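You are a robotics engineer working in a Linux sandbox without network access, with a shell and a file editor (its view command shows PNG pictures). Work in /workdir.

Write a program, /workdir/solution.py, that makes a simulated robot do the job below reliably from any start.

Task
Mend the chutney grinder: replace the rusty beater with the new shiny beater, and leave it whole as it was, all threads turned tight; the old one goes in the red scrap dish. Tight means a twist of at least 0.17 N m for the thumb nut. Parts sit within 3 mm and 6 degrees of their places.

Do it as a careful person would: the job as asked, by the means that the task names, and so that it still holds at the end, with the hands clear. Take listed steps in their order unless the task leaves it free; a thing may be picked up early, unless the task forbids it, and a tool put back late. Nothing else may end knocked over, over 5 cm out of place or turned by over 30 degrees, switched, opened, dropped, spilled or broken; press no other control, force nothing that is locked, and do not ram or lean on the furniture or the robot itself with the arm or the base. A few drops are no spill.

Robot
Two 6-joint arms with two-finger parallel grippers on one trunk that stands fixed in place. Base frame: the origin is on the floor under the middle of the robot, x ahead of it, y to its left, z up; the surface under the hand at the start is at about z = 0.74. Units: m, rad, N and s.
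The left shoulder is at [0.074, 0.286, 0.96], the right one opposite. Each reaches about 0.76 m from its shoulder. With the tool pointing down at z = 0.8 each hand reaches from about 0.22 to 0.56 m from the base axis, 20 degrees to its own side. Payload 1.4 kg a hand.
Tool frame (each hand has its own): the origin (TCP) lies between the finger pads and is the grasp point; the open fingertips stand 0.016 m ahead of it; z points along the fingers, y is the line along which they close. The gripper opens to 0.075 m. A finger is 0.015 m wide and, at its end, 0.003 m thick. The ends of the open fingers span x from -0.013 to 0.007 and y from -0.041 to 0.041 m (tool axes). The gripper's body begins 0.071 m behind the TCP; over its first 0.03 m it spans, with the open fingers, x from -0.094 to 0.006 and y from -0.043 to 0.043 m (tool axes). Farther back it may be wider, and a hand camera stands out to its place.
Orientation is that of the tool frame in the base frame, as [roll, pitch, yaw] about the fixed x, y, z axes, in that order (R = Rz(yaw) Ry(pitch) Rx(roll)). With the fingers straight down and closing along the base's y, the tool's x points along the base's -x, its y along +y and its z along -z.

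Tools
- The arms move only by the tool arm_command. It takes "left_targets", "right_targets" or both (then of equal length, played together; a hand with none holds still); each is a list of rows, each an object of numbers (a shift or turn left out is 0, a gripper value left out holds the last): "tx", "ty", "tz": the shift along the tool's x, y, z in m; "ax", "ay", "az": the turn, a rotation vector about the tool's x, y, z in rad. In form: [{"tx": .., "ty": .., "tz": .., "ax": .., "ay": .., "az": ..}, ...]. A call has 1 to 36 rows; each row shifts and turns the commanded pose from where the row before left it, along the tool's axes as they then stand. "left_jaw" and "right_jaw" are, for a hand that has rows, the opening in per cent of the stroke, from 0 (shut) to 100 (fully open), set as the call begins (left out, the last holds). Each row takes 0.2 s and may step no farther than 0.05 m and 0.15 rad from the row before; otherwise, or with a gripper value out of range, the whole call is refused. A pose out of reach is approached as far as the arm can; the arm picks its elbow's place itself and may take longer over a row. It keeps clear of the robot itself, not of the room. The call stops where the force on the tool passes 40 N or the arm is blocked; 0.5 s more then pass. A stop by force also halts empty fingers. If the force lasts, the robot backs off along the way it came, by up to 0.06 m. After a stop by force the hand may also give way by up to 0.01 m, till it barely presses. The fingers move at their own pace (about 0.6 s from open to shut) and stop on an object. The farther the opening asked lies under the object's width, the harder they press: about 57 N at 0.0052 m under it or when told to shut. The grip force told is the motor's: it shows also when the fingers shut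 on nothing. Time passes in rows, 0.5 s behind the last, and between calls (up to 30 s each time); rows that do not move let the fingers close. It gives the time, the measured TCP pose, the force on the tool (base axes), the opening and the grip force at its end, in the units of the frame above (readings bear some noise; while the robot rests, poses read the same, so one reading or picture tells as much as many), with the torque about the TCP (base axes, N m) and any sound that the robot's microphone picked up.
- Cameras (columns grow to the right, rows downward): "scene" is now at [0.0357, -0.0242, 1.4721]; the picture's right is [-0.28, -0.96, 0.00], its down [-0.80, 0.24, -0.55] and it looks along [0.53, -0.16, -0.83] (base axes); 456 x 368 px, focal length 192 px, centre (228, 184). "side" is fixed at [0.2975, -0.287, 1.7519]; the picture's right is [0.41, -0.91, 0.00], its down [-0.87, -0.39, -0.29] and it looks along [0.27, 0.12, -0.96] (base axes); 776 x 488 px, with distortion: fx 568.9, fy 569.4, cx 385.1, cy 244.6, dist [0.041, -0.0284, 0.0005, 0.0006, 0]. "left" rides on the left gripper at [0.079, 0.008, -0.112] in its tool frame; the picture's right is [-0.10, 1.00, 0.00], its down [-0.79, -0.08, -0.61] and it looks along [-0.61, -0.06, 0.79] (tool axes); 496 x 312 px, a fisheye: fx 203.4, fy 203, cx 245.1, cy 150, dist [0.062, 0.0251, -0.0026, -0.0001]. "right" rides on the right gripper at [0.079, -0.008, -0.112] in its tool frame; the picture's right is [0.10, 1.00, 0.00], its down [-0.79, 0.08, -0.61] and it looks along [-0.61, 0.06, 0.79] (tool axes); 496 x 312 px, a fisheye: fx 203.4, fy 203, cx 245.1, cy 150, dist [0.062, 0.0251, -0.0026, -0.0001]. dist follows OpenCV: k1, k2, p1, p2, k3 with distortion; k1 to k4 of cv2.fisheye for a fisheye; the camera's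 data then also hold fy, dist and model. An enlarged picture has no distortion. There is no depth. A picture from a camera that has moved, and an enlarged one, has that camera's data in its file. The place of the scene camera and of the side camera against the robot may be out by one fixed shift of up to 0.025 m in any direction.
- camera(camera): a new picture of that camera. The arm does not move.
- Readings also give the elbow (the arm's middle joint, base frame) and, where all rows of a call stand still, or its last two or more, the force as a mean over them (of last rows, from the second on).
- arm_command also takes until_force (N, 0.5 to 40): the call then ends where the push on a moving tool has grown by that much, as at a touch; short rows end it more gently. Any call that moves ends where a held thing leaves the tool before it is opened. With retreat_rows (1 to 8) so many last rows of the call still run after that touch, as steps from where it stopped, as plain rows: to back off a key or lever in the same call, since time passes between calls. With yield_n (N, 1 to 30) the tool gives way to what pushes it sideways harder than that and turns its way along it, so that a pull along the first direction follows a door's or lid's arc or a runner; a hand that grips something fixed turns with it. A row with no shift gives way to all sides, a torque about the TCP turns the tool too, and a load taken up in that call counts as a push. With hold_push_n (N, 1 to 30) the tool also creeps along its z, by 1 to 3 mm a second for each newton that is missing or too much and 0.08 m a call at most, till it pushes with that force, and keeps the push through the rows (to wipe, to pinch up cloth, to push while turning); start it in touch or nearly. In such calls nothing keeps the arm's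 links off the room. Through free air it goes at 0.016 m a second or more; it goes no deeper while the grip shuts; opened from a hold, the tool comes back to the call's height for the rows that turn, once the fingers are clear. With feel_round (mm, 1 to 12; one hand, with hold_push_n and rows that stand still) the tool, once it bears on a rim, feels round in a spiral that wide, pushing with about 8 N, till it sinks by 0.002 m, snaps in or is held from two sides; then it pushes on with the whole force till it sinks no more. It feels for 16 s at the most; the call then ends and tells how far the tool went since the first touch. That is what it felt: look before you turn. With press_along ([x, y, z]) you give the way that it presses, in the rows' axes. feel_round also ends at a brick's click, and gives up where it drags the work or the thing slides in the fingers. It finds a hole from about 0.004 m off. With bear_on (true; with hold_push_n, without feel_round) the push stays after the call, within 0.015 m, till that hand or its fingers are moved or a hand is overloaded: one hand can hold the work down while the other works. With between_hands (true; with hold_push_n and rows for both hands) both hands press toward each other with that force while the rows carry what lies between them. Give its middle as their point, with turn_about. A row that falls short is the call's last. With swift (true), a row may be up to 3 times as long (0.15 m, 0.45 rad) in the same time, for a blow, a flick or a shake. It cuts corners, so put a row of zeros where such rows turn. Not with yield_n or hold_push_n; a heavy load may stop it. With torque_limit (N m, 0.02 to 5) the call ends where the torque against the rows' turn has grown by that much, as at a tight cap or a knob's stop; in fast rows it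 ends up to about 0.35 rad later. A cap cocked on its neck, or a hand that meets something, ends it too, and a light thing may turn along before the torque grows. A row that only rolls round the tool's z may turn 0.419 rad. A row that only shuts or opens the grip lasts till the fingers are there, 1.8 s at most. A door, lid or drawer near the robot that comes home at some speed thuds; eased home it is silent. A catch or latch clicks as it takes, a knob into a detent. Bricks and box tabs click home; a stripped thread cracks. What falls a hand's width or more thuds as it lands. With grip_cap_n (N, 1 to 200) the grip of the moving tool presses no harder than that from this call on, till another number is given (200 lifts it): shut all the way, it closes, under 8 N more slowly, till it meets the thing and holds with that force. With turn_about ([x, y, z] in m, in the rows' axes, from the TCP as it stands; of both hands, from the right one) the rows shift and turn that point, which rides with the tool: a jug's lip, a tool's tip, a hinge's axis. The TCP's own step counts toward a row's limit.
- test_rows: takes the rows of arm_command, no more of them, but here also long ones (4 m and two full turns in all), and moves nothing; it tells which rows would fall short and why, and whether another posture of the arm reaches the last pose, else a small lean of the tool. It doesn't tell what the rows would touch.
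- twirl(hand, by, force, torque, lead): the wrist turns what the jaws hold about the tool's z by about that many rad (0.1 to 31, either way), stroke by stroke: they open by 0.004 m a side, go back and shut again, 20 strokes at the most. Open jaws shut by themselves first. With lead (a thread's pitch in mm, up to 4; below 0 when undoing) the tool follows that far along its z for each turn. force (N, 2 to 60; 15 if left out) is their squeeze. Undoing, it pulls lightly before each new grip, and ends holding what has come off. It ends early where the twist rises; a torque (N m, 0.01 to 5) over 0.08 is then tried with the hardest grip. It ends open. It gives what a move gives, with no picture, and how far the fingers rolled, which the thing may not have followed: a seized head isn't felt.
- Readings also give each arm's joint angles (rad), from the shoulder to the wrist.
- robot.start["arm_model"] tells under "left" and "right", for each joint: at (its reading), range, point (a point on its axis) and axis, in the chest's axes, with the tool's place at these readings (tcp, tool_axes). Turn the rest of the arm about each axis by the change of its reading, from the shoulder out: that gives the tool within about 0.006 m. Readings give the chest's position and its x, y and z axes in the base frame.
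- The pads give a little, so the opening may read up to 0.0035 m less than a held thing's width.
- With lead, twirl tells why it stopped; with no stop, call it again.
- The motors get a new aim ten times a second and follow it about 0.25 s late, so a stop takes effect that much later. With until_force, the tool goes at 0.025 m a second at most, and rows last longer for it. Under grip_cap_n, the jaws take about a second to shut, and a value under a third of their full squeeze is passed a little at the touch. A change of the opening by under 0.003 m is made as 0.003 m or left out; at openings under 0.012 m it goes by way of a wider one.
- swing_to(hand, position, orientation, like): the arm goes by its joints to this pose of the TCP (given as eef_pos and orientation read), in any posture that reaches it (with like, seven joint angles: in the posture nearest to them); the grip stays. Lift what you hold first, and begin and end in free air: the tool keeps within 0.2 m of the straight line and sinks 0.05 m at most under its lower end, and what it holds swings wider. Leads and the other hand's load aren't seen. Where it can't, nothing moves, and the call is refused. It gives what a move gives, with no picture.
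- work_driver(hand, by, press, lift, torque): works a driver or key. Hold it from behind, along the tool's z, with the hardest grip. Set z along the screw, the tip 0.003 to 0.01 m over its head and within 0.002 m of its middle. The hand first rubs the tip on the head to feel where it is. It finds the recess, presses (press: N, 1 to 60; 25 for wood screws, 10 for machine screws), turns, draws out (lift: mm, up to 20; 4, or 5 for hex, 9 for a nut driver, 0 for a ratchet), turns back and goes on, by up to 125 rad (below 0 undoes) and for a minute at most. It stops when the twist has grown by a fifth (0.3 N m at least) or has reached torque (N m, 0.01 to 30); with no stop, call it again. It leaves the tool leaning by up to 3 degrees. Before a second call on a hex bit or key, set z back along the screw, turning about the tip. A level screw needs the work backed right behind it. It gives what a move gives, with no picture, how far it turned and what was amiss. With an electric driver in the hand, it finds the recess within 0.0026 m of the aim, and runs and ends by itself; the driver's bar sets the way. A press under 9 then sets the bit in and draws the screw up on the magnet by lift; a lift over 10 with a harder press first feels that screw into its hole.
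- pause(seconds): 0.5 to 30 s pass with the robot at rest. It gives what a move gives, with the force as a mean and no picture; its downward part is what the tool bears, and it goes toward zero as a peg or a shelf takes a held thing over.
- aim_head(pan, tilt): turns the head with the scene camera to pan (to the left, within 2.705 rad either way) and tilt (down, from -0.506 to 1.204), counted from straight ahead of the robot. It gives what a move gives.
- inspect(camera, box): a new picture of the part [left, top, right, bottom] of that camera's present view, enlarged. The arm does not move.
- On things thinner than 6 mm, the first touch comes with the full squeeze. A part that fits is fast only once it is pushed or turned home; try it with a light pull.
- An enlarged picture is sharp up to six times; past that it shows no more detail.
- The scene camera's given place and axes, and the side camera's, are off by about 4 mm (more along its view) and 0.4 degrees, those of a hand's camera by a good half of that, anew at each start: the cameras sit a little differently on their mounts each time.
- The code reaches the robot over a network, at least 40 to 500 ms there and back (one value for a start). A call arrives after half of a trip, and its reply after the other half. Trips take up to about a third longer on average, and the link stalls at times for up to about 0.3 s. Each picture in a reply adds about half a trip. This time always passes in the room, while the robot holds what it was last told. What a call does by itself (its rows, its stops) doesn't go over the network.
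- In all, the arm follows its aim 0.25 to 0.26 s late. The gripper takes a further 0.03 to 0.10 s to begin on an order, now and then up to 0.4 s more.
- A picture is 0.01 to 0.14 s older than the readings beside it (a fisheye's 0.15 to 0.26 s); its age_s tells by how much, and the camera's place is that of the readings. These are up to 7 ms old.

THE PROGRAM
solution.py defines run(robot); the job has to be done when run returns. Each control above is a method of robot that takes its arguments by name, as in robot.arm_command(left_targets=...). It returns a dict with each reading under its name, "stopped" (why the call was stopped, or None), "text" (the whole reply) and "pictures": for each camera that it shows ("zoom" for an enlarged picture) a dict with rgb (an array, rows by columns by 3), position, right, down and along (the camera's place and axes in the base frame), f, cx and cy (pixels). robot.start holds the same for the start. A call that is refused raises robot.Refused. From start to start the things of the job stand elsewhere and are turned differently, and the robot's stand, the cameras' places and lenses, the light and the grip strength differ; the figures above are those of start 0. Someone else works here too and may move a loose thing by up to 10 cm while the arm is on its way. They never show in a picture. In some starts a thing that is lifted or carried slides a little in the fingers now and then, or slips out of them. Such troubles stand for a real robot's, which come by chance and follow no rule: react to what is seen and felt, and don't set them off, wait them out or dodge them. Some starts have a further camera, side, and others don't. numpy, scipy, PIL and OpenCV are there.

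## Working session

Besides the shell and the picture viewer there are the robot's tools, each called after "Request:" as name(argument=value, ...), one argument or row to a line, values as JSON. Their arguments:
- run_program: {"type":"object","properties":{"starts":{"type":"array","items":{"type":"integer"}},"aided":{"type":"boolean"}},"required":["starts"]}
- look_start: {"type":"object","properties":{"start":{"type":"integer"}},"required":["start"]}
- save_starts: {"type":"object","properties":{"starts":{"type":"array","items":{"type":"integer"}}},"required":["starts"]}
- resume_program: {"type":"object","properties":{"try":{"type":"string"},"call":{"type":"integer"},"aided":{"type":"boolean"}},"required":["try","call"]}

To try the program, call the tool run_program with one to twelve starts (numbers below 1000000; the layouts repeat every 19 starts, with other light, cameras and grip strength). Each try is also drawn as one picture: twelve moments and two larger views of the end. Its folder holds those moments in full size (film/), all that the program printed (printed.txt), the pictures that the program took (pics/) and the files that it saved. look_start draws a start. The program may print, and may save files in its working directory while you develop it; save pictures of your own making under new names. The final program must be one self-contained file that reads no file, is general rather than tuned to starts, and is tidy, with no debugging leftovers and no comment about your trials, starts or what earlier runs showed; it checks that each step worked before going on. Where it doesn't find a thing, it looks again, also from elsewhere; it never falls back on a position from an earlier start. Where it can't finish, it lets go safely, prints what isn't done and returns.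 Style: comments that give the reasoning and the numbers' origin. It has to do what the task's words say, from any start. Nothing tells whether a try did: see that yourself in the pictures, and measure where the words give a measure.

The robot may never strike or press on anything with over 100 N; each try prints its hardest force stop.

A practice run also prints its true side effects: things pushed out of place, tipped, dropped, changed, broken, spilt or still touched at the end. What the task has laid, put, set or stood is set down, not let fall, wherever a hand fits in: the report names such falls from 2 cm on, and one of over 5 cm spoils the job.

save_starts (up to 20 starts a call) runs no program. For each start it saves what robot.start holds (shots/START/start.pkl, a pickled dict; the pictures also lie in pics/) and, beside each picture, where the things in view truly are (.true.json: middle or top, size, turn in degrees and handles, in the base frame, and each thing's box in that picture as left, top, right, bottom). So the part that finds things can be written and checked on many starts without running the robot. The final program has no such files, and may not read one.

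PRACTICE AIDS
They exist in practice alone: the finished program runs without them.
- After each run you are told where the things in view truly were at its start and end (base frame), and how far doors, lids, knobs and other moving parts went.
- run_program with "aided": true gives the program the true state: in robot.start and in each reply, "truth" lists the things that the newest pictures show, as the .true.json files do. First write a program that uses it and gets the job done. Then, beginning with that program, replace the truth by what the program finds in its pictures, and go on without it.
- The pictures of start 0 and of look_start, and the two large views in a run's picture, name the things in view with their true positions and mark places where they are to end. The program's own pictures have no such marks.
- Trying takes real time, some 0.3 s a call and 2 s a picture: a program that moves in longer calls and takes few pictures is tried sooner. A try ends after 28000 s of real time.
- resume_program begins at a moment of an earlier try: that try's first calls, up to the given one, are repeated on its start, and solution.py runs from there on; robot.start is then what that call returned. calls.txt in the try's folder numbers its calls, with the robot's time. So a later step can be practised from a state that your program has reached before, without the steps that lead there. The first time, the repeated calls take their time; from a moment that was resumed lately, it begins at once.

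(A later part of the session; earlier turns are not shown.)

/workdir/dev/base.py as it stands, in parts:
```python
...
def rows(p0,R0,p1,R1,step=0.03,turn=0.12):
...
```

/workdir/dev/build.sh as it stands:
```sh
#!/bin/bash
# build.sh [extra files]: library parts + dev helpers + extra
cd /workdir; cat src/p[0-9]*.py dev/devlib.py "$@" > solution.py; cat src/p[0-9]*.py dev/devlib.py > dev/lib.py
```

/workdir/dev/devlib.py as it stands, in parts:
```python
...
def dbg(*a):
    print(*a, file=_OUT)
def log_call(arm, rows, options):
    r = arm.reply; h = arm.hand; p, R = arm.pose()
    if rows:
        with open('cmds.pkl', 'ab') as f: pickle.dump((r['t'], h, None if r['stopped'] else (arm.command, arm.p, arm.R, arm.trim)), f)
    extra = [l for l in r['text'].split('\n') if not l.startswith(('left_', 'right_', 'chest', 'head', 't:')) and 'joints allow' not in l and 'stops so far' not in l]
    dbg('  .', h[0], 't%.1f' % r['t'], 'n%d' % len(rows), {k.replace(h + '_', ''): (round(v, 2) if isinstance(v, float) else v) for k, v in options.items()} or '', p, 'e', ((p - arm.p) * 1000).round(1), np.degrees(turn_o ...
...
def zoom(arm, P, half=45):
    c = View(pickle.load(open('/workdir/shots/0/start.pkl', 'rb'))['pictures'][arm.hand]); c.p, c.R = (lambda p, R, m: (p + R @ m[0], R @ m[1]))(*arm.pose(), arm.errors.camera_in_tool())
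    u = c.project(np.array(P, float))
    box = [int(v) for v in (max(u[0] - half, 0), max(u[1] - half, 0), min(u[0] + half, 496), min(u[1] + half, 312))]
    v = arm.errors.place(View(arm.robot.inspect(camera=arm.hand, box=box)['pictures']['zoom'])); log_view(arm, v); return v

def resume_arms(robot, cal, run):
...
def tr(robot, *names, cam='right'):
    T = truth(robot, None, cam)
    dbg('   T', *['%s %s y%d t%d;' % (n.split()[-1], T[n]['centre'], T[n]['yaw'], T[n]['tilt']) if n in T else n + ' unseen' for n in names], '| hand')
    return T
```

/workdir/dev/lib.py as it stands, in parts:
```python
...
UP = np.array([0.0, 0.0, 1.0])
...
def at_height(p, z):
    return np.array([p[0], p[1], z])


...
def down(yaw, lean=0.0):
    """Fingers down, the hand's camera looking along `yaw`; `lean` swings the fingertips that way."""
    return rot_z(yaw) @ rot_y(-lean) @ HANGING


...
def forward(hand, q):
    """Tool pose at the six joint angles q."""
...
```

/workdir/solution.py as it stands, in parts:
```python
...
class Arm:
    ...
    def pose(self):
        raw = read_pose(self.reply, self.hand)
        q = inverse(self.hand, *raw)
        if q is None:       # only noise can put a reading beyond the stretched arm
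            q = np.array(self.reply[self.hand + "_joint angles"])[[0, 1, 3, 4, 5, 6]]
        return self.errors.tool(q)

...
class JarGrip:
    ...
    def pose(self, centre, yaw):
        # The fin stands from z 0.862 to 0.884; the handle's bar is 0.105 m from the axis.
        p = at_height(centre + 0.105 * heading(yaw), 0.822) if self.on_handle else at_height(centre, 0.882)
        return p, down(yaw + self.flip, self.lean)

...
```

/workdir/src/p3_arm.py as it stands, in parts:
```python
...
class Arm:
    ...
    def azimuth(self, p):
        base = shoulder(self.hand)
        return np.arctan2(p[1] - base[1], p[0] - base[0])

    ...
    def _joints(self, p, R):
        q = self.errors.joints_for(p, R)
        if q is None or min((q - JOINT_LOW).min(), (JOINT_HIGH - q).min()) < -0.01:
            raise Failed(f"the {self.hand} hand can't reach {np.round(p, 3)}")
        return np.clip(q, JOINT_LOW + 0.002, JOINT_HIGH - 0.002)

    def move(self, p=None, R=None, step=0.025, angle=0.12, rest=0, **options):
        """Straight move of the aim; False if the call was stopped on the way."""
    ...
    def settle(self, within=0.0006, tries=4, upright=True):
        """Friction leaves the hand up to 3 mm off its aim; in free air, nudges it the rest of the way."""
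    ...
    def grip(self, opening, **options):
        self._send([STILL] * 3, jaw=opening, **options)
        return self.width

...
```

Request:
resume_program(
  try="020_start5",
  call=238,
  aided=true,
)

```text
start 5: the program ran to its end; ended at 410 s after 39 calls; force stops 0; side effects: chutney jar is still touched; beater rusty is still touched; picture: runs/021_start5/film.png
truly, at the start (base frame, m): chutney jar middle [0.395, -0.019, 0.795], turned -72.0 degrees; shiny beater middle [0.578, -0.137, 0.749], turned -78.0 degrees; sealing collar middle [0.388, 0.003, 0.813], turned -72.0 degrees; thumb nut middle [0.388, 0.003, 0.827], turned -72.0 degrees; chutney jar lid middle [0.393, -0.013, 0.864], turned -72.0 degrees; rusty beater middle [0.388, 0.003, 0.799], turned -72.0 degrees; scrap dish top [0.612, -0.295, 0.744], turned -92.0 degrees; brass tray middle [0.398, -0.333, 0.748], turned -90.0 degrees; filter lid middle [0.323, 0.262, 0.753], turned -90.0 degrees; filter pot middle [0.423, 0.257, 0.775], turned -90.0 degrees; pressing disc middle [0.328, 0.362, 0.769], turned -90.0 degrees; pierced cup middle [0.423, 0.362, 0.773], turned -90.0 degrees; red scrap dish middle [0.612, -0.295, 0.751], turned -92.0 degrees
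truly, at the end (base frame, m): chutney jar middle [0.378, -0.046, 0.795], turned 136.0 degrees; shiny beater middle [0.578, -0.137, 0.749], turned -78.0 degrees; sealing collar middle [0.437, -0.247, 0.749], turned 103.0 degrees; thumb nut middle [0.476, -0.25, 0.753], turned 79.0 degrees; chutney jar lid middle [0.393, -0.351, 0.764], turned 101.0 degrees; rusty beater middle [0.399, -0.055, 0.843], turned 139.0 degrees; scrap dish top [0.612, -0.295, 0.744], turned -92.0 degrees; filter lid middle [0.323, 0.262, 0.753], turned -90.0 degrees; filter pot middle [0.423, 0.257, 0.775], turned -90.0 degrees; brass tray middle [0.398, -0.333, 0.748], turned -90.0 degrees; red scrap dish middle [0.612, -0.295, 0.751], turned -92.0 degrees; leaflet middle [0.757, 0.009, 0.889], turned -80.0 degrees; pressing disc middle [0.328, 0.362, 0.769], turned -90.0 degrees; pierced cup middle [0.423, 0.362, 0.773], turned -90.0 degrees; napkin middle [0.632, 0.313, 0.758], its own corners [[0.551, 0.354, 0.741], [0.606, 0.26, 0.741], [0.758, 0.276, 0.741], [0.608, 0.364, 0.747]], 20% lying open
```

```bash
cd /workdir; d=$(ls -d runs/* | tail -1); grep -vE "^(left_|right_|chest|head|t:)" $d/out.txt | cut -c1-420
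```

```text
  . r t327.5 n1 {'until_force': 0.5} [ 0.3909 -0.0712  0.869 ] e [-0.6  0.3 -5. ] [-0.1  0.1  0.9] F [1.8 1.  0.8] T [0.03 0.02 0.  ] w 0.0342 g 0.0 ["stopped in row 1 (right hand): the force on the tool changed by as much as was asked; the commanded pose now lies on the row's line, as far along as the tool got"]
right joints allow a turn about the tool's z of: [1.571, -2.618]
stopped in row 1 (right hand): the force on the tool changed by as much as was asked; the commanded pose now lies on the row's line, as far along as the tool got
  . r t329.5 n7 {'jaw': 37.33} [ 0.3922 -0.0709  0.8703] e [0.7 0.6 0.3] [ 0.1 -0.1 -1.3] F [2.8 1.4 0.2] T [-0.03 -0.01 -0.02] w 0.0284 g 0.0 
  . r t330.5 n2  [ 0.3916 -0.0721  0.8419] e [ 0.1 -0.6  1.9] [ 0.1 -0.2 -1. ] F [-1.4 -0.8  2.5] T [-0.05  0.05  0.  ] w 0.0284 g 0.1 
  . r t331.9 n4  [ 0.3916 -0.0719  0.817 ] e [ 0.1 -0.4  4. ] [ 0.1 -0.2 -0.9] F [-1.  -1.2  4.6] T [ 0.35 -0.17 -0.02] w 0.0281 g 0.0 
  . r t333.3 n3 {'jaw': 0.0} [ 0.3912 -0.0716  0.8164] e [-0.3 -0.1  3.4] [-0.1 -0.2 -0.8] F [-3.1 -2.8  3. ] T [ 0.12 -0.03 -0.03] w 0.0169 g 58.5 
  view 1 
  . r t334.7 n4  [ 0.3917 -0.0711  0.8327] e [ 0.2  0.4 -2.3] [-0.3  0.1 -0.8] F [-2.1 -2.2 -1.5] T [ 0.04 -0.06 -0.04] w 0.0169 g 58.4 
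  . r t336.1 n4  [ 0.3923 -0.0707  0.8636] e [ 0.8  0.8 -2.4] [-0.2 -0.  -0.8] F [ 3.3  2.5 -1.3] T [0.02 0.   0.02] w 0.0169 g 58.3 
   T beater [0.394, -0.061, 0.845] y137 t1; jar [0.378, -0.046, 0.796] y136 t0; | hand
  view 2 
  . r t337.1 n1  [ 0.3918 -0.0711  0.8612] e [ 0.3  0.4 -0.8] [-0.3  0.1 -0.8] F [-0.6 -0.2  0.4] T [0.02 0.03 0.02] w 0.0169 g 57.9 
   T beater [0.394, -0.061, 0.844] y137 t1; | hand
  . r t339.0 n6  [ 0.3918 -0.071   0.8476] e [0.3 0.5 1.6] [-0.1 -0.1 -0.6] F [-0.3  0.3  0.6] T [-0.02  0.05 -0.02] w 0.0169 g 58.1 
   T beater [0.394, -0.061, 0.83] y137 t1; | hand
  . r t358.5 n3 {'hold_push_n': 6, 'feel_round': 4, 'press_along': [-0.07244541347494038, 0.009960372903471713, 0.9973226423971677]} [ 0.3901 -0.0686  0.816 ] e [ -1.4   2.9 -30. ] [ 0.1 -1.7  1.9] F [-0.4 -1.3  6.6] T [ 0.13 -0.01  0.02] w 0.0169 g 57.8 ['the right tool went since the first touch: [0.0, 0.0002, -0.0001]']
right joints allow a turn about the tool's z of: [2.269, -1.92]
the right tool went since the first touch: [0.0, 0.0002, -0.0001]
   T beater [0.394, -0.061, 0.799] y139 t2; jar [0.378, -0.046, 0.795] y136 t0; | hand
  . r t360.6 n7  [ 0.3894 -0.0629  0.8585] e [-0.7  5.6 -7.5] [ 1.6  0.4 -0.1] F [ 3.3  1.8 -1.5] T [-0.03 -0.01  0.08] w 0.0169 g 58.1 
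  . r t361.3 n1  [ 0.3938 -0.0629  0.8575] e [-0.2  8.6 -4.5] [ 2.1  0.1 -0.4] F [-3.2 -2.6  0.7] T [-0.06  0.01  0.  ] w 0.0169 g 58.0 
  . r t362.3 n2  [ 0.3941 -0.0672  0.8559] e [ 0.1  4.3 -6.1] [ 2.3  0.1 -0.8] F [1.5 0.9 1.3] T [ 0.   -0.08 -0.04] w 0.0169 g 57.6 
  . r t363.3 n2  [ 0.3943 -0.0672  0.8559] e [ 0.3  4.3 -6.1] [ 2.3  0.1 -1. ] F [1.8 2.4 0.7] T [-0.02  0.02 -0.02] w 0.0169 g 58.2 
  . r t364.3 n2  [ 0.394  -0.0671  0.8559] e [-0.   4.4 -6.1] [ 2.4  0.  -0.8] F [4.  3.5 1.1] T [-0.06 -0.03  0.02] w 0.0169 g 58.1 
  . r t365.2 n2  [ 0.394  -0.0671  0.8559] e [-0.   4.4 -6.1] [ 2.4  0.  -0.8] F [3.8 3.  1. ] T [-0.02 -0.03 -0.04] w 0.0169 g 57.5 
   T beater [0.395, -0.055, 0.838] y139 t3; | hand
  . r t367.1 n6  [ 0.3924 -0.0675  0.8531] e [-1.6  4.   7.1] [ 2.5 -0.1 -0.8] F [ 2.5  2.7 23. ] T [ 0.13 -0.11 -0.01] w 0.0169 g 58.0 
   T beater [0.395, -0.056, 0.838] y139 t3; | hand
  . r t384.0 n3 {'hold_push_n': 6, 'feel_round': 4, 'press_along': [-0.051062494390846425, 0.02881405311459687, 0.9982797062996391]} [ 0.3938 -0.0673  0.8548] e [-0.2  4.2  8.8] [ 1.8  1.7 -1. ] F [-0.8 -0.4  7.6] T [ 0.04 -0.01 -0.02] w 0.0169 g 58.0 ['the right tool went since the first touch: [-0.0004, 0.0003, 0.0]']
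right joints allow a turn about the tool's z of: [2.269, -1.745]
the right tool went since the first touch: [-0.0004, 0.0003, 0.0]
   T beater [0.394, -0.056, 0.838] y139 t1; jar [0.378, -0.046, 0.795] y136 t0; | hand
  . r t385.1 n2  [ 0.3978 -0.0651  0.859 ] e [ 4.   2.2 -7. ] [ 0.5 -0.8  0. ] F [-0.5 -0.3 -2.3] T [-0.02  0.07 -0.07] w 0.0169 g 58.3 
  . r t385.9 n1  [ 0.3975 -0.0648  0.856 ] e [ 6.   3.2 -6. ] [ 0.8 -1.1  0.1] F [ 6.8  4.6 -0.3] T [0.04 0.06 0.  ] w 0.0169 g 57.4 
  . r t386.8 n2  [ 0.3939 -0.0669  0.8559] e [ 2.4  1.1 -6.1] [ 1.  -1.5  0.1] F [4.9 2.1 1.8] T [ 0.02  0.03 -0.02] w 0.0169 g 58.4 
  . r t387.8 n2  [ 0.394  -0.0672  0.8559] e [ 2.5  0.8 -6.1] [ 0.9 -1.5  0.1] F [4.2 3.7 1.1] T [ 0.03  0.03 -0.03] w 0.0169 g 57.8 
  . r t388.8 n2  [ 0.394  -0.0672  0.8559] e [ 2.5  0.8 -6.1] [ 0.9 -1.5  0.1] F [4.5 4.  1.5] T [ 0.03  0.03 -0.06] w 0.0169 g 58.3 
  . r t389.8 n2  [ 0.3933 -0.0685  0.856 ] e [ 1.8 -0.5 -6. ] [ 0.9 -1.4  0.1] F [2.9 3.4 0.9] T [ 0.01  0.03 -0.01] w 0.0169 g 57.6 
   T beater [0.394, -0.056, 0.838] y139 t3; | hand
  . r t391.6 n6  [ 0.392  -0.0691  0.8532] e [ 0.5 -1.1  7.2] [ 1.1 -1.7  0.1] F [ 2.8  2.8 22.3] T [ 0.16 -0.14 -0.01] w 0.0169 g 57.5 
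   T beater [0.394, -0.056, 0.838] y139 t3; | hand
  . r t408.5 n3 {'hold_push_n': 6, 'feel_round': 4, 'press_along': [-0.046967970408280234, -0.013453934891679583, 0.9988057876242296]} [ 0.3936 -0.0682  0.8545] e [ 2.1 -0.2  8.5] [ 0.8 -0.3  0.2] F [-0.7  0.1  7.5] T [ 0.04  0.02 -0.04] w 0.0169 g 58.4 ['the right tool went since the first touch: [0.0009, 0.0, 0.0001]']
right joints allow a turn about the tool's z of: [2.269, -1.745]
the right tool went since the first touch: [0.0009, 0.0, 0.0001]
   T beater [0.394, -0.057, 0.838] y139 t2; jar [0.378, -0.046, 0.795] y136 t0; | hand
  . r t409.6 n2  [ 0.3977 -0.0671  0.8604] e [ 4.1  1.1 -5.6] [ 0.2 -0.9  0. ] F [ 3.1  3.3 -1.2] T [0.02 0.04 0.  ] w 0.0169 g 58.3 
```

```bash
cd /workdir; cat > dev/e9.py <<'E'
def resync(a,p=None,Q=None):
    p=a.p if p is None else p;Q=a.R if Q is None else Q
    q=a._joints(p,Q);a.command=forward(a.hand,q);a.p,a.R,a.trim=p,Q,np.zeros(3)
    a.reply=a.robot.swing_to(hand=a.hand,position=[float(v) for v in a.command[0]],orientation=[float(v) for v in Rotation.from_matrix(a.command[1]).as_euler('xyz')],like=a.reply[a.hand+'_joint angles'])
    log_call(a,[1],{'swing':1})
def run(robot):
    L,R=resume_arms(robot,'/workdir/runs/008_start5/cal.pkl','021_start5')
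    J=np.array([0.3915,-0.0715,0])
    resync(R);resync(R,R.p+0.003*UP);resync(R,R.p+[0.005,0,0])
    for off in ([0,0,0],[0.0015,0,0],[0,0.0015,0],[-0.0025,0,0],[0,-0.0025,0],[0.0025,0,0],[0,0.0025,0],[0,0.0035,0],[0,-0.0035,0]):
        dbg('OFF',off)
        R.move(J+off+[0,0,0.862]);R.settle(upright=False);tr(robot,'rusty beater')
        for z in (0.853,0.849,0.845):R.move(J+off+[0,0,z],step=0.002)
        tr(robot,'rusty beater')
        R.move(at_height(R.p,0.866),step=0.008)
E
dev/build.sh dev/e9.py; sed -n '238,252p' runs/021_start5/calls.txt
```

```text
238 326.6 s inspect
239 327.5 s arm_command
240 329.5 s arm_command
241 330.5 s arm_command
242 331.9 s arm_command
243 333.3 s arm_command
244 333.3 s inspect
245 334.7 s arm_command
246 336.1 s arm_command
247 336.2 s camera
248 336.3 s inspect
249 337.1 s arm_command
250 337.2 s camera
251 339.0 s arm_command
252 339.1 s camera
```

Request:
resume_program(
  try="021_start5",
  call=249,
  aided=true,
)

```text
start 5: the program ran to its end; ended at 415 s after 87 calls; force stops 0; side effects: chutney jar is still touched; beater rusty is still touched; picture: runs/022_start5/film.png
truly, at the start (base frame, m): chutney jar middle [0.395, -0.019, 0.795], turned -72.0 degrees; shiny beater middle [0.578, -0.137, 0.749], turned -78.0 degrees; sealing collar middle [0.388, 0.003, 0.813], turned -72.0 degrees; thumb nut middle [0.388, 0.003, 0.827], turned -72.0 degrees; chutney jar lid middle [0.393, -0.013, 0.864], turned -72.0 degrees; rusty beater middle [0.388, 0.003, 0.799], turned -72.0 degrees; scrap dish top [0.612, -0.295, 0.744], turned -92.0 degrees; brass tray middle [0.398, -0.333, 0.748], turned -90.0 degrees; filter lid middle [0.323, 0.262, 0.753], turned -90.0 degrees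; filter pot middle [0.423, 0.257, 0.775], turned -90.0 degrees; pressing disc middle [0.328, 0.362, 0.769], turned -90.0 degrees; pierced cup middle [0.423, 0.362, 0.773], turned -90.0 degrees; red scrap dish middle [0.612, -0.295, 0.751], turned -92.0 degrees
truly, at the end (base frame, m): chutney jar middle [0.377, -0.046, 0.796], turned 136.0 degrees; shiny beater middle [0.578, -0.137, 0.749], turned -78.0 degrees; sealing collar middle [0.437, -0.247, 0.749], turned 103.0 degrees; thumb nut middle [0.476, -0.25, 0.753], turned 79.0 degrees; chutney jar lid middle [0.393, -0.351, 0.764], turned 101.0 degrees; rusty beater middle [0.392, -0.064, 0.847], turned 138.0 degrees; scrap dish top [0.612, -0.295, 0.744], turned -92.0 degrees; filter lid middle [0.323, 0.262, 0.753], turned -90.0 degrees; filter pot middle [0.423, 0.257, 0.775], turned -90.0 degrees; brass tray middle [0.398, -0.333, 0.748], turned -90.0 degrees; red scrap dish middle [0.612, -0.295, 0.751], turned -92.0 degrees; pressing disc middle [0.328, 0.362, 0.769], turned -90.0 degrees; leaflet middle [0.757, 0.009, 0.889], turned -80.0 degrees; pierced cup middle [0.423, 0.362, 0.773], turned -90.0 degrees; napkin middle [0.632, 0.313, 0.758], its own corners [[0.551, 0.354, 0.741], [0.606, 0.26, 0.741], [0.758, 0.276, 0.741], [0.608, 0.364, 0.747]], 20% lying open
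```

```bash
cd /workdir; d=$(ls -d runs/* | tail -1); grep -vE "^(left_|right_|chest|head|t:)" $d/out.txt | cut -c1-130 | sed 's/T \[.*//'
```

```text
  . r t337.9 n1 {'swing': 1} [ 0.3907 -0.0723  0.8602] e [-0.8 -0.8 -1.8] [-0.2  0.1 -0.3] F [-2.8 -2.5 -2.5] 
  . r t338.7 n1 {'swing': 1} [ 0.3916 -0.0713  0.8635] e [ 0.1  0.2 -1.5] [-0.1 -0.1 -0.4] F [-2.5 -1.9 -1.2] 
  . r t339.5 n1 {'swing': 1} [ 0.3964 -0.0706  0.8658] e [-0.1  0.9  0.8] [ 0.1 -0.2 -0.2] F [-4.9 -3.2 -0.4] 
OFF [0, 0, 0]
  . r t340.2 n1  [ 0.3914 -0.0719  0.8605] e [-0.1 -0.4 -1.5] [-0.3  0.2 -0. ] F [ 4.4  4.7 -1.2] 
   T beater [0.393, -0.062, 0.842] y137 t1; | hand
  . r t341.9 n5  [ 0.3914 -0.0713  0.8539] e [-0.1  0.2  0.9] [-0.1 -0.1 -0.1] F [0.6 0.3 1.3] 
  . r t343.1 n3  [ 0.3916 -0.0711  0.8495] e [0.1 0.4 0.5] [-0.1 -0.1 -0.1] F [0.3 0.6 0.4] 
  . r t344.3 n3  [ 0.392  -0.0715  0.8464] e [0.5 0.  1.4] [-0.1 -0.1 -0.1] F [-1.2 -0.7  0. ] 
   T beater [0.394, -0.061, 0.829] y137 t1; | hand
  . r t345.6 n3  [ 0.3914 -0.072   0.8628] e [-0.1 -0.5 -3.2] [-0.2  0.2 -0. ] F [-1.2 -1.2 -3.1] 
OFF [0.0015, 0, 0]
  . r t346.4 n1  [ 0.3922 -0.0722  0.8626] e [-0.8 -0.7  0.6] [-0.1  0.1 -0.1] F [-1.3 -0.5 -0.2] 
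  . r t347.4 n2  [ 0.3922 -0.0722  0.8626] e [-0.8 -0.7  0.6] [-0.1  0.1 -0.1] F [-0.6 -1.8 -0.6] 
  . r t348.4 n2  [ 0.3943 -0.0708  0.8629] e [1.3 0.7 0.9] [ 0.  -0.2 -0.1] F [-4.4 -2.8 -0.3] 
  . r t349.4 n2  [ 0.3934 -0.0712  0.8618] e [ 0.4  0.3 -0.2] [-0.1 -0.  -0.1] F [1.5 0.7 0.2] 
   T beater [0.395, -0.061, 0.844] y137 t1; | hand
  . r t351.1 n5  [ 0.393  -0.0712  0.8552] e [-0.   0.3  2.2] [-0.1 -0.  -0.1] F [-0.8  0.1  1. ] 
  . r t352.2 n3  [ 0.3927 -0.0713  0.8508] e [-0.3  0.2  1.8] [-0.1 -0.  -0.1] F [-0.3 -1.1  1.5] 
  . r t353.4 n3  [ 0.3929 -0.0718  0.8462] e [-0.1 -0.3  1.2] [-0.2  0.  -0.1] F [0.7 0.9 0.9] 
   T beater [0.394, -0.061, 0.829] y137 t1; | hand
  . r t354.7 n3  [ 0.393  -0.0717  0.8628] e [ 0.  -0.2 -3.2] [-0.2  0.2 -0.1] F [ 0.4 -0.6 -2. ] 
OFF [0, 0.0015, 0]
  . r t355.4 n1  [ 0.3914 -0.0706  0.8609] e [-0.1 -0.6 -1.1] [-0.2  0.2  0. ] F [ 3.8  1.6 -0.1] 
  . r t356.4 n2  [ 0.3913 -0.0707  0.8608] e [-0.2 -0.7 -1.2] [-0.3  0.2  0. ] F [3.1 3.  0. ] 
  . r t357.4 n2  [ 0.3914 -0.0706  0.8608] e [-0.1 -0.6 -1.2] [-0.3  0.2  0. ] F [-0.7  0.1 -1.3] 
  . r t358.4 n2  [ 0.392  -0.0689  0.8624] e [0.5 1.1 0.4] [-0.1 -0.1  0.2] F [-2.6 -1.9 -0.9] 
  . r t359.4 n2  [ 0.3916 -0.0698  0.8617] e [ 0.1  0.2 -0.3] [-0.1  0.1  0.2] F [3.  1.6 0. ] 
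   T beater [0.394, -0.06, 0.844] y138 t1; | hand
  . r t361.0 n5  [ 0.3911 -0.0704  0.8547] e [-0.4 -0.4  1.7] [-0.2 -0.   0.2] F [ 0.2 -0.5  1.6] 
  . r t362.2 n3  [ 0.3912 -0.0706  0.8506] e [-0.3 -0.6  1.6] [-0.3 -0.1  0.2] F [-0.5 -0.4  0.9] 
  . r t363.4 n3  [ 0.391  -0.0704  0.848 ] e [-0.5 -0.4  3. ] [-0.3 -0.1  0.2] F [ 0.3 -0.2  1.1] 
   T beater [0.393, -0.061, 0.831] y138 t1; | hand
  . r t364.6 n3  [ 0.3922 -0.0701  0.8651] e [ 0.7 -0.1 -0.9] [-0.3 -0.1  0.2] F [ 5.5  4.  -1.5] 
OFF [-0.0025, 0, 0]
  . r t365.4 n1  [ 0.3887 -0.0728  0.8615] e [-0.3 -1.3 -0.5] [-0.5  0.1  0.2] F [ 4.4  3.2 -0.2] 
  . r t366.4 n2  [ 0.3899 -0.0712  0.8626] e [0.9 0.3 0.6] [-0.3 -0.1  0.2] F [-2.5 -1.6 -1. ] 
  . r t367.4 n2  [ 0.3886 -0.0723  0.8615] e [-0.4 -0.8 -0.5] [-0.5  0.2  0.3] F [ 5.   3.2 -0.5] 
  . r t368.4 n2  [ 0.3883 -0.0719  0.8615] e [-0.7 -0.4 -0.5] [-0.5  0.2  0.3] F [ 1.2  0.4 -1.1] 
  . r t369.4 n2  [ 0.3895 -0.0711  0.8626] e [0.5 0.4 0.6] [-0.4 -0.1  0.3] F [-1.4 -1.7 -0.8] 
   T beater [0.392, -0.062, 0.845] y138 t1; | hand
  . r t371.0 n5  [ 0.3899 -0.071   0.8554] e [0.9 0.5 2.4] [-0.3 -0.2  0.3] F [ 0.4 -0.1  0.6] 
  . r t372.2 n3  [ 0.3911 -0.0708  0.8511] e [2.1 0.7 2.1] [-0.3 -0.3  0.2] F [-4.2 -2.3  0.3] 
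  . r t373.4 n3  [ 0.3909 -0.0708  0.8479] e [1.9 0.7 2.9] [-0.3 -0.4  0.2] F [1.  1.1 0.8] 
   T beater [0.393, -0.061, 0.83] y138 t1; | hand
  . r t374.7 n3  [ 0.3901 -0.071   0.8652] e [ 1.1  0.5 -0.8] [-0.5 -0.1  0.3] F [ 0.5  0.  -2.6] 
OFF [0, -0.0025, 0]
  . r t375.4 n1  [ 0.3911 -0.0731  0.8628] e [-0.4  0.9  0.8] [-0.5 -0.1 -0.1] F [ 1.8  2.2 -0.1] 
  . r t376.4 n2  [ 0.3913 -0.0743  0.8623] e [-0.2 -0.3  0.3] [-0.7  0.  -0.1] F [ 3.4  3.2 -0.3] 
   T beater [0.392, -0.063, 0.844] y138 t1; | hand
  . r t378.1 n5  [ 0.3919 -0.0746  0.8558] e [ 0.4 -0.6  2.8] [-0.4 -0.2 -0.2] F [-0.5 -0.1 -0.3] 
  . r t379.3 n3  [ 0.3925 -0.0738  0.85  ] e [1.  0.2 1. ] [-0.2 -0.4 -0.2] F [ 1.8  0.9 -0.2] 
  . r t380.4 n3  [ 0.3922 -0.0733  0.847 ] e [0.7 0.7 2. ] [-0.2 -0.4 -0.1] F [-2.1 -1.4  0.5] 
   T beater [0.394, -0.062, 0.83] y138 t1; | hand
  . r t381.7 n3  [ 0.3913 -0.0743  0.8644] e [-0.2 -0.3 -1.6] [-0.4 -0.1 -0.2] F [-0.1  0.8 -2.8] 
OFF [0.0025, 0, 0]
  . r t382.5 n1  [ 0.3946 -0.072   0.8633] e [ 0.6 -0.5  1.3] [-0.2 -0.2 -0.1] F [-6.  -4.2 -0.1] 
  . r t383.5 n2  [ 0.3947 -0.0719  0.8634] e [ 0.7 -0.4  1.4] [-0.2 -0.3 -0.1] F [-4.1 -2.3 -0.9] 
  . r t384.4 n2  [ 0.3932 -0.0706  0.8633] e [-0.8  0.9  1.3] [-0.2 -0.2 -0.1] F [-4.7 -4.6 -1.4] 
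  . r t385.4 n2  [ 0.3944 -0.0718  0.8633] e [ 0.4 -0.3  1.3] [-0.2 -0.3 -0.1] F [-0.5 -0.8  0. ] 
   T beater [0.396, -0.061, 0.846] y138 t1; | hand
  . r t387.2 n5  [ 0.3936 -0.072   0.8556] e [-0.4 -0.5  2.6] [-0.3 -0.1 -0.1] F [-3.7 -2.6  0.3] 
  . r t388.4 n3  [ 0.3936 -0.0725  0.8519] e [-0.4 -1.   2.9] [-0.3 -0.1 -0.2] F [-1.1  0.1  1. ] 
  . r t389.5 n3  [ 0.3932 -0.0721  0.8482] e [-0.8 -0.6  3.2] [-0.4 -0.1 -0.1] F [-0.8  0.2  1.1] 
   T beater [0.395, -0.062, 0.831] y138 t1; | hand
  . r t390.8 n3  [ 0.3948 -0.0717  0.8643] e [ 0.8 -0.2 -1.7] [-0.4 -0.1 -0.1] F [ 0.6  0.1 -2.2] 
OFF [0, 0.0025, 0]
  . r t391.6 n1  [ 0.3922 -0.0704  0.8617] e [ 0.7 -1.4 -0.3] [-0.4  0.1  0.2] F [ 2.9  1.7 -0.7] 
  . r t392.6 n2  [ 0.3914 -0.0693  0.8613] e [-0.1 -0.3 -0.7] [-0.4  0.1  0.3] F [3.3 2.5 0.1] 
   T beater [0.393, -0.06, 0.844] y138 t1; | hand
  . r t394.3 n5  [ 0.391  -0.0704  0.8541] e [-0.5 -1.4  1.1] [-0.6 -0.2  0.3] F [-3.9 -2.7 -1.1] 
  . r t395.4 n3  [ 0.3914 -0.0706  0.8518] e [-0.1 -1.6  2.8] [-0.6 -0.1  0.2] F [-1.2 -0.8  0.1] 
  . r t396.6 n3  [ 0.3914 -0.0704  0.8483] e [-0.1 -1.4  3.3] [-0.6 -0.1  0.2] F [ 0.6 -0.7  1.5] 
   T beater [0.393, -0.061, 0.831] y138 t1; | hand
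  . r t397.9 n3  [ 0.3914 -0.0707  0.8646] e [-0.1 -1.7 -1.4] [-0.5 -0.1  0.2] F [-2.6 -1.5 -1.3] 
OFF [0, 0.0035, 0]
  . r t398.7 n1  [ 0.3917 -0.0694  0.8642] e [ 0.2 -1.4  2.2] [-0.4 -0.2  0.3] F [-2.3 -2.9 -0.1] 
  . r t399.6 n2  [ 0.3911 -0.0689  0.8643] e [-0.4 -0.9  2.3] [-0.4 -0.2  0.3] F [-0.8 -1.8  0.7] 
  . r t400.6 n2  [ 0.3927 -0.0672  0.8648] e [1.2 0.8 2.8] [-0.2 -0.4  0.3] F [-3.8 -2.6  0.1] 
  . r t401.6 n2  [ 0.391  -0.0681  0.8633] e [-0.5 -0.1  1.3] [-0.5 -0.1  0.4] F [2.8 1.3 0.5] 
   T beater [0.393, -0.059, 0.845] y138 t1; | hand
  . r t403.2 n5  [ 0.3905 -0.0683  0.8562] e [-1.  -0.3  3.2] [-0.4 -0.2  0.4] F [0.4 0.1 0.9] 
  . r t404.4 n3  [ 0.3909 -0.0686  0.8548] e [-0.6 -0.6  5.8] [-0.5 -0.3  0.3] F [3.7 2.2 8.8] 
  . r t405.6 n3  [ 0.3904 -0.0687  0.8541] e [-1.1 -0.7  9.1] [-0.5 -0.3  0.3] F [ 2.1  2.1 11.9] 
   T beater [0.393, -0.059, 0.838] y138 t1; | hand
  . r t406.9 n3  [ 0.3911 -0.0686  0.8652] e [-0.4 -0.6 -0.8] [-0.5 -0.1  0.3] F [ 0.8  0.1 -2. ] 
OFF [0, -0.0035, 0]
  . r t407.6 n1  [ 0.3902 -0.075   0.8627] e [-1.3 -0.   0.7] [-0.6 -0.  -0.1] F [ 4.9  3.4 -1.8] 
  . r t408.6 n2  [ 0.3907 -0.0756  0.8627] e [-0.8 -0.6  0.7] [-0.6 -0.  -0.2] F [-1.3 -0.5 -1.2] 
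  . r t409.6 n2  [ 0.3909 -0.0748  0.8631] e [-0.6  0.2  1.1] [-0.5 -0.1 -0.2] F [-2.  -1.4 -0.5] 
   T beater [0.392, -0.064, 0.845] y138 t1; | hand
  . r t411.3 n5  [ 0.3918 -0.0744  0.8567] e [0.3 0.6 3.7] [-0.4 -0.2 -0.2] F [0.4 0.3 0.8] 
  . r t412.4 n3  [ 0.392  -0.0734  0.8526] e [0.5 1.6 3.6] [-0.1 -0.5 -0.1] F [-0.5  0.1  0.4] 
  . r t413.6 n3  [ 0.3925 -0.0735  0.848 ] e [1.  1.5 3. ] [-0.2 -0.4 -0.2] F [1.2 1.1 0.8] 
   T beater [0.394, -0.063, 0.83] y138 t1; | hand
  . r t414.9 n3  [ 0.3914 -0.0749  0.8656] e [-0.1  0.1 -0.4] [-0.4 -0.1 -0.2] F [-2.1 -2.3 -2.9] 
```

```bash
cd /workdir
ls runs/019_start5 runs/018_start5; grep -A40 "^def run" runs/019_start5/solution.py 2>/dev/null | head -60; grep -v "^  \. " runs/019_start5/out.txt | head -40 | cut -c1-200
```

```text
runs/018_start5:
calls.txt
film
film.png
out.txt
pics
printed.txt
solution.py
state.pkl
views

runs/019_start5:
calls.txt
cmds.pkl
film
film.png
out.txt
pics
printed.txt
solution.py
views
def run(robot):
    L,R=resume_arms(robot,'/workdir/runs/008_start5/cal.pkl','018_start5')
    J=np.array([0.3906,-0.0728,0]);az=R.azimuth(J);z=0.842;tot=5.35*2*np.pi
    R.move(R.p+[0,0,0.002],until_force=0.5)
    for k in range(14):
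        R.grip(0.034);R.move(J+[0,0,z],down(az-1.2),angle=0.14);R.grip(0)
        R.move(J+[0,0,z+0.002],down(az+1.2),angle=0.14);tot+=2.4
        z1=R.pose()[0][2]
        R.move(R.p+0.003*UP,rest=1);z2=R.pose()[0][2]
        dbg('   turned',round(tot/2/np.pi,2),z1,z2,R.force[2]);T=tr(robot,'thumb nut','chutney jar')
        if z2-z1>0.0015: break
        R.move(R.p-0.003*UP);z+=0.0005
    R.move(J+[0,0,0.86],step=0.01);zoom(R,J+[0,0,0.84],40)
    R.move(J+[0,0,0.885]);zoom(R,J+[0,0,0.825],25);tr(robot,'thumb nut','chutney jar')
   turned 5.73 0.8422583677381389 0.8426211346522806 -2.3
   T nut [0.393, -0.063, 0.835] y9 t1; jar [0.377, -0.047, 0.796] y136 t1; | hand
   turned 6.11 0.8433853882628223 0.8449861501942391 -2.8
   T nut [0.392, -0.062, 0.838] y147 t1; jar [0.377, -0.046, 0.796] y136 t1; | hand
  view 1 
  view 2 
   T nut [0.39, -0.062, 0.875] y147 t1; jar [0.377, -0.046, 0.796] y136 t1; | hand
```

```bash
cd /workdir; cat > dev/e10.py <<'E'
def run(robot):
    L,R=resume_arms(robot,'/workdir/runs/008_start5/cal.pkl','022_start5')
    J=np.array([0.3915,-0.0715,0]);az=R.azimuth(J)
    R.move(J+[0,0,0.862]);R.settle(0.001,upright=False);R.move(J+[0,0,0.845],step=0.004);R.move(J+[0,0,0.813],step=0.006);tr(robot,'rusty beater')
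    R.grip(0.028);R.move(J+[0,0,0.885]);tr(robot,'rusty beater')
    C=np.array([0.4356,-0.2557,0])
    R.move(C+[0,0,0.885],down(0.2),jaw=0.034);R.move(C+[0,0,0.78]);R.settle(0.001,upright=False);R.move(C+[0,0,0.760],step=0.006);R.grip(0);tr(robot,'sealing collar')
    R.move(C+[0,0,0.885]);R.move(J+[0,0,0.885],down(az));R.move(J+[0,0,0.852]);R.settle(0.001,upright=False);zoom(R,J+[0,0,0.835],40);tr(robot,'sealing collar')
    R.move(J+[0,0,0.835],step=0.003);R.move(J+[0,0,0.821],step=0.004);tr(robot,'sealing collar');R.grip(0.03);R.move(J+[0,0,0.885]);tr(robot,'sealing collar')
    C=np.array([0.4744,-0.26,0])
    R.move(C+[0,0,0.885],down(0.2),jaw=0.038);R.move(C+[0,0,0.785]);R.settle(0.001,upright=False);R.move(C+[0,0,0.762],step=0.006);R.grip(0);tr(robot,'thumb nut')
    R.move(C+[0,0,0.885]);R.move(J+[0,0,0.885],down(az+1.2));R.move(J+[0,0,0.856]);R.settle(0.001,upright=False);zoom(R,J+[0,0,0.84],40);tr(robot,'thumb nut')
    for z in (0.848,0.845,0.842,0.840):R.move(J+[0,0,z],step=0.002,rest=2);tr(robot,'thumb nut')
    for k in range(4):
        R.move(R=down(az+1.2-0.6*(k+1)),angle=0.14);tr(robot,'thumb nut')
    z1=R.pose()[0][2];R.move(R.p+0.008*UP,rest=2,step=0.003);tr(robot,'thumb nut','chutney jar')
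E
dev/build.sh dev/e10.py; tail -1 runs/022_start5/calls.txt
```

```text
336 414.9 s arm_command
```

Request:
resume_program(
  try="022_start5",
  call=336,
  aided=true,
)

```text
start 5: the program ran to its end; ended at 478 s after 62 calls; force stops 0; side effects: chutney jar is still touched; chutney nut is still touched; picture: runs/023_start5/film.png
truly, at the start (base frame, m): chutney jar middle [0.395, -0.019, 0.795], turned -72.0 degrees; shiny beater middle [0.578, -0.137, 0.749], turned -78.0 degrees; sealing collar middle [0.388, 0.003, 0.813], turned -72.0 degrees; thumb nut middle [0.388, 0.003, 0.827], turned -72.0 degrees; chutney jar lid middle [0.393, -0.013, 0.864], turned -72.0 degrees; rusty beater middle [0.388, 0.003, 0.799], turned -72.0 degrees; scrap dish top [0.612, -0.295, 0.744], turned -92.0 degrees; brass tray middle [0.398, -0.333, 0.748], turned -90.0 degrees; filter lid middle [0.323, 0.262, 0.753], turned -90.0 degrees; filter pot middle [0.423, 0.257, 0.775], turned -90.0 degrees; pressing disc middle [0.328, 0.362, 0.769], turned -90.0 degrees; pierced cup middle [0.423, 0.362, 0.773], turned -90.0 degrees; red scrap dish middle [0.612, -0.295, 0.751], turned -92.0 degrees
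truly, at the end (base frame, m): chutney jar middle [0.378, -0.046, 0.796], turned 136.0 degrees; shiny beater middle [0.578, -0.137, 0.749], turned -78.0 degrees; sealing collar middle [0.394, -0.062, 0.813], turned 126.0 degrees; thumb nut middle [0.394, -0.062, 0.835], turned 38.0 degrees; chutney jar lid middle [0.393, -0.351, 0.764], turned 101.0 degrees; rusty beater middle [0.395, -0.062, 0.799], turned 138.0 degrees; scrap dish top [0.612, -0.295, 0.744], turned -92.0 degrees; filter lid middle [0.323, 0.262, 0.753], turned -90.0 degrees; filter pot middle [0.423, 0.257, 0.775], turned -90.0 degrees; brass tray middle [0.398, -0.333, 0.748], turned -90.0 degrees; red scrap dish middle [0.612, -0.295, 0.751], turned -92.0 degrees; pressing disc middle [0.328, 0.362, 0.769], turned -90.0 degrees; leaflet middle [0.757, 0.009, 0.889], turned -80.0 degrees; pierced cup middle [0.423, 0.362, 0.773], turned -90.0 degrees; napkin middle [0.632, 0.313, 0.758], its own corners [[0.551, 0.354, 0.741], [0.606, 0.26, 0.741], [0.758, 0.276, 0.741], [0.608, 0.364, 0.747]], 20% lying open
```

```bash
cd /workdir; d=$(ls -d runs/* | tail -1); grep -vE "^(left_|right_|chest|head|t:)" $d/out.txt | cut -c1-190 | tail -48
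```

```text
  . r t432.0 n4  [ 0.4366 -0.2556  0.763 ] e [1.  0.1 3. ] [-0.2  0.1  0.1] F [-0.6  0.   1.7] T [-0.02  0.05  0.02] w 0.0338 g 0.1 
  . r t433.4 n3 {'jaw': 0.0} [ 0.4361 -0.2551  0.7624] e [0.5 0.6 2.4] [-0.2  0.1  0.2] F [-1.7 -0.6  1.2] T [0.01 0.07 0.02] w 0.0187 g 58.2 
   T collar [0.437, -0.247, 0.749] y103 t0; | hand
  . r t435.1 n5  [ 0.4378 -0.2546  0.8839] e [ 2.2  1.1 -1.1] [-0.3  0.3  0.2] F [-0.8 -0.4 -1. ] T [-0.02 -0.01  0.03] w 0.0187 g 57.9 
  . r t437.2 n8  [ 0.3916 -0.0768  0.8871] e [ 0.1 -5.3  2.1] [ 0.3 -0.1  0.2] F [-4.7 -3.4 -0.4] T [ 0.07 -0.01  0.05] w 0.0187 g 57.6 
  . r t438.2 n2  [ 0.3897 -0.0766  0.8556] e [-1.8 -5.1  3.6] [ 0.2 -0.   0. ] F [-0.2  0.3  1.4] T [-0.04  0.05  0.  ] w 0.0187 g 58.6 
  . r t439.2 n2  [ 0.3915 -0.0725  0.8541] e [-0.  -1.   2.1] [ 0.2 -0.   0. ] F [-4.2 -3.6 -1. ] T [ 0.03 -0.01  0.02] w 0.0187 g 58.1 
  . r t440.2 n2  [ 0.3913 -0.0712  0.8544] e [-0.2  0.3  2.4] [ 0.3 -0.1  0. ] F [-3.4 -2.8  0. ] T [0.05 0.   0.04] w 0.0187 g 58.1 
  view 1 
   T collar [0.394, -0.062, 0.84] y126 t0; | hand
  . r t442.2 n6  [ 0.3926 -0.0712  0.8385] e [1.1 0.3 3.5] [ 0.2  0.  -0.1] F [ 0.  -0.8  1.6] T [-0.02  0.04  0.02] w 0.0187 g 58.0 
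  . r t443.5 n4  [ 0.3923 -0.0713  0.8269] e [0.8 0.2 5.9] [ 0.2  0.  -0.1] F [-3.5 -2.3  3.9] T [ 0.06 -0.03  0.01] w 0.0187 g 58.2 
   T collar [0.394, -0.062, 0.813] y126 t0; | hand
  . r t444.8 n3 {'jaw': 40.0} [ 0.3925 -0.0713  0.8251] e [1.  0.2 4.1] [ 0.2  0.2 -0.1] F [-1.8 -1.3  1.9] T [-0.02  0.02 -0.01] w 0.0295 g 0.1 
  . r t446.0 n3  [ 0.3925 -0.0716  0.8844] e [ 1.  -0.1 -0.6] [ 0.   0.3 -0.1] F [-0.5 -0.4 -1.4] T [ 0.02 -0.03  0.01] w 0.0295 g 0.1 
   T collar [0.394, -0.062, 0.813] y126 t0; | hand
  . r t448.5 n9 {'jaw': 50.67} [ 0.4733 -0.2635  0.8876] e [-1.1 -3.5  2.6] [-0.3 -0.1 -0.5] F [-5.6 -0.5 -0.7] T [-0.01  0.   -0.03] w 0.0378 g 0.0 
  . r t450.0 n4  [ 0.4752 -0.2638  0.7903] e [ 0.8 -3.8  5.3] [-0.2 -0.2 -0.5] F [-0.6 -0.1  1.7] T [ 0.05 -0.01 -0.02] w 0.0378 g 0.1 
  . r t451.0 n2  [ 0.4732 -0.2615  0.7889] e [-1.2 -1.5  3.9] [-0.3 -0.1 -0.2] F [ 0.  -0.2  1. ] T [-0.01  0.02 -0.04] w 0.0378 g 0.1 
  . r t452.0 n2  [ 0.4743 -0.2598  0.7888] e [-0.1  0.2  3.8] [-0.3 -0.1 -0. ] F [-4.  -0.7  1.8] T [-0.04  0.02  0.05] w 0.0378 g 0.1 
  . r t453.4 n4  [ 0.4745 -0.2605  0.7663] e [ 0.1 -0.5  4.3] [-0.3 -0.1 -0.1] F [-0.6 -0.6  1. ] T [0.04 0.03 0.04] w 0.0378 g 0.1 
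  . r t454.7 n3 {'jaw': 0.0} [ 0.4746 -0.2605  0.7661] e [ 0.2 -0.5  4.1] [-0.2 -0.1 -0.1] F [-0.6 -0.3  2.3] T [ 0.07 -0.03 -0.02] w 0.0227 g 58.3 
   T nut [0.476, -0.252, 0.753] y80 t1; | hand
  . r t456.4 n5  [ 0.4734 -0.2604  0.8838] e [-1.  -0.4 -1.2] [-0.2  0.1 -0.1] F [ 0.1 -0.2 -2.2] T [ 0.02 -0.02 -0.04] w 0.0227 g 58.0 
  . r t459.8 n14  [ 0.3912 -0.075   0.8845] e [-0.3 -3.5 -0.5] [-0.1  0.3 -0.3] F [-0.2 -0.6 -1.3] T [-0.01 -0.03 -0.03] w 0.0227 g 58.0 
  . r t460.8 n2  [ 0.3909 -0.0747  0.8585] e [-0.6 -3.2  2.5] [ 0.1  0.1 -0.2] F [-1.1  0.5  0.7] T [-0.03  0.05 -0.02] w 0.0227 g 58.4 
  . r t461.7 n2  [ 0.3923 -0.0725  0.8578] e [ 0.8 -1.   1.8] [ 0.2 -0.  -0.1] F [-3.1 -4.2 -1.1] T [ 0.01  0.03 -0.01] w 0.0227 g 58.1 
  . r t462.7 n2  [ 0.3919 -0.0722  0.8574] e [ 0.4 -0.7  1.4] [ 0.1  0.1 -0.1] F [-2.6 -3.1  0.1] T [ 0.02 -0.01  0.  ] w 0.0227 g 57.8 
  view 2 
   T nut [0.391, -0.061, 0.843] y171 t2; | hand
  . r t464.9 n7  [ 0.3904 -0.0719  0.8522] e [-1.1 -0.4  4.2] [-0.   0.2  0. ] F [ 0.4 -0.4  1.1] T [-0.01 -0.01 -0.04] w 0.0227 g 58.1 
   T nut [0.39, -0.061, 0.838] y172 t2; | hand
  . r t466.4 n4  [ 0.3908 -0.0729  0.8515] e [-0.7 -1.4  6.5] [-0.1 -0.1  0. ] F [2.2 2.7 7.8] T [ 0.11 -0.01  0.02] w 0.0227 g 57.5 
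   T nut [0.39, -0.061, 0.838] y172 t2; | hand
  . r t467.8 n4  [ 0.391  -0.0733  0.8509] e [-0.5 -1.8  8.9] [-0.5 -0.4  0.1] F [ 1.   1.6 11.8] T [ 0.15 -0.03  0.04] w 0.0227 g 58.0 
   T nut [0.39, -0.061, 0.838] y172 t3; | hand
  . r t469.3 n4  [ 0.391  -0.0736  0.8503] e [-0.5 -2.1 10.3] [-0.6 -0.5  0.2] F [ 1.1  3.3 16.3] T [ 0.23 -0.08  0.04] w 0.0227 g 58.3 
   T nut [0.39, -0.061, 0.838] y172 t3; | hand
  . r t471.0 n5  [ 0.3914 -0.0725  0.8505] e [-0.1 -1.  10.5] [-0.4 -0.5  0.9] F [-2.6 -0.2 12.2] T [ 0.14 -0.09  0.1 ] w 0.0227 g 57.8 
   T nut [0.392, -0.059, 0.838] y138 t2; | hand
  . r t472.7 n5  [ 0.3916 -0.0731  0.8475] e [ 0.1 -1.6  7.5] [-0.2 -0.5  0.8] F [2.6 3.4 9.6] T [ 0.03 -0.05  0.06] w 0.0227 g 58.5 
   T nut [0.394, -0.062, 0.834] y105 t0; | hand
  . r t474.4 n5  [ 0.3913 -0.0714  0.8469] e [-0.2  0.1  6.9] [ 0.2 -0.1  0.5] F [3.1 2.1 8.5] T [-0.13 -0.25  0.03] w 0.0227 g 58.1 
   T nut [0.394, -0.062, 0.834] y72 t0; | hand
  . r t476.0 n5  [ 0.3918 -0.0693  0.8466] e [0.3 2.2 6.6] [ 0.6 -0.2  0.6] F [3.6 1.6 8.8] T [ 0.   -0.2   0.07] w 0.0227 g 58.3 
   T nut [0.394, -0.062, 0.834] y38 t0; | hand
  . r t477.7 n5  [ 0.3915 -0.0697  0.8483] e [0.  1.8 0.3] [ 0.4 -0.   0.5] F [-4.6 -2.1 -5.4] T [0.05 0.04 0.  ] w 0.0227 g 58.3 
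   T nut [0.394, -0.062, 0.835] y38 t0; jar [0.378, -0.046, 0.796] y136 t0; | hand
```

```bash
cd /workdir; cat >> dev/devlib.py <<'E'
def resync(a,p=None,Q=None):
    p=a.p if p is None else p;Q=a.R if Q is None else Q
    q=a._joints(p,Q);a.command=forward(a.hand,q);a.p,a.R,a.trim=p,Q,np.zeros(3)
    a.reply=a.robot.swing_to(hand=a.hand,position=[float(v) for v in a.command[0]],orientation=[float(v) for v in Rotation.from_matrix(a.command[1]).as_euler('xyz')],like=a.reply[a.hand+'_joint angles'])
    log_call(a,[1],{'swing':1})
E
cat > dev/e10.py <<'E'
def run(robot):
    L,R=resume_arms(robot,'/workdir/runs/008_start5/cal.pkl','023_start5')
    J=np.array([0.3915,-0.0715,0]);az=R.azimuth(J);z=0.8435
    R.grip(0.034);R.move(J+[0,0,z]);resync(R)
    for k in range(22):
        R.move(J+[0,0,z],down(az+1.2),angle=0.14);R.grip(0)
        ok=R.move(J+[0,0,z-0.0005],down(az-1.2),angle=0.14,torque_limit=0.15);z-=0.0005
        tr(robot,'thumb nut','chutney jar')
        if not ok: break
        R.grip(0.034)
E
dev/build.sh dev/e10.py; tail -1 runs/023_start5/calls.txt
```

```text
398 477.8 s camera
```

Request:
resume_program(
  try="023_start5",
  call=398,
  aided=true,
)

```text
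start 5: the program ran to its end; ended at 680 s after 82 calls; force stops 0; side effects: chutney jar is still touched; chutney nut is still touched; picture: runs/024_start5/film.png
truly, at the start (base frame, m): chutney jar middle [0.395, -0.019, 0.795], turned -72.0 degrees; shiny beater middle [0.578, -0.137, 0.749], turned -78.0 degrees; sealing collar middle [0.388, 0.003, 0.813], turned -72.0 degrees; thumb nut middle [0.388, 0.003, 0.827], turned -72.0 degrees; chutney jar lid middle [0.393, -0.013, 0.864], turned -72.0 degrees; rusty beater middle [0.388, 0.003, 0.799], turned -72.0 degrees; scrap dish top [0.612, -0.295, 0.744], turned -92.0 degrees; brass tray middle [0.398, -0.333, 0.748], turned -90.0 degrees; filter lid middle [0.323, 0.262, 0.753], turned -90.0 degrees; filter pot middle [0.423, 0.257, 0.775], turned -90.0 degrees; pressing disc middle [0.328, 0.362, 0.769], turned -90.0 degrees; pierced cup middle [0.423, 0.362, 0.773], turned -90.0 degrees; red scrap dish middle [0.612, -0.295, 0.751], turned -92.0 degrees
truly, at the end (base frame, m): chutney jar middle [0.376, -0.048, 0.796], turned 136.0 degrees; shiny beater middle [0.578, -0.137, 0.749], turned -78.0 degrees; sealing collar middle [0.392, -0.065, 0.813], turned 124.0 degrees; thumb nut middle [0.392, -0.064, 0.827], turned 111.0 degrees; chutney jar lid middle [0.393, -0.351, 0.764], turned 101.0 degrees; rusty beater middle [0.392, -0.065, 0.799], turned 137.0 degrees; scrap dish top [0.612, -0.295, 0.744], turned -92.0 degrees; filter lid middle [0.323, 0.262, 0.753], turned -90.0 degrees; filter pot middle [0.423, 0.257, 0.775], turned -90.0 degrees; brass tray middle [0.398, -0.333, 0.748], turned -90.0 degrees; red scrap dish middle [0.612, -0.295, 0.751], turned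 -92.0 degrees; pressing disc middle [0.328, 0.362, 0.769], turned -90.0 degrees; leaflet middle [0.757, 0.009, 0.889], turned -80.0 degrees; pierced cup middle [0.423, 0.362, 0.773], turned -90.0 degrees; napkin middle [0.632, 0.313, 0.758], its own corners [[0.551, 0.354, 0.741], [0.606, 0.26, 0.741], [0.758, 0.276, 0.741], [0.608, 0.364, 0.747]], 20% lying open
```

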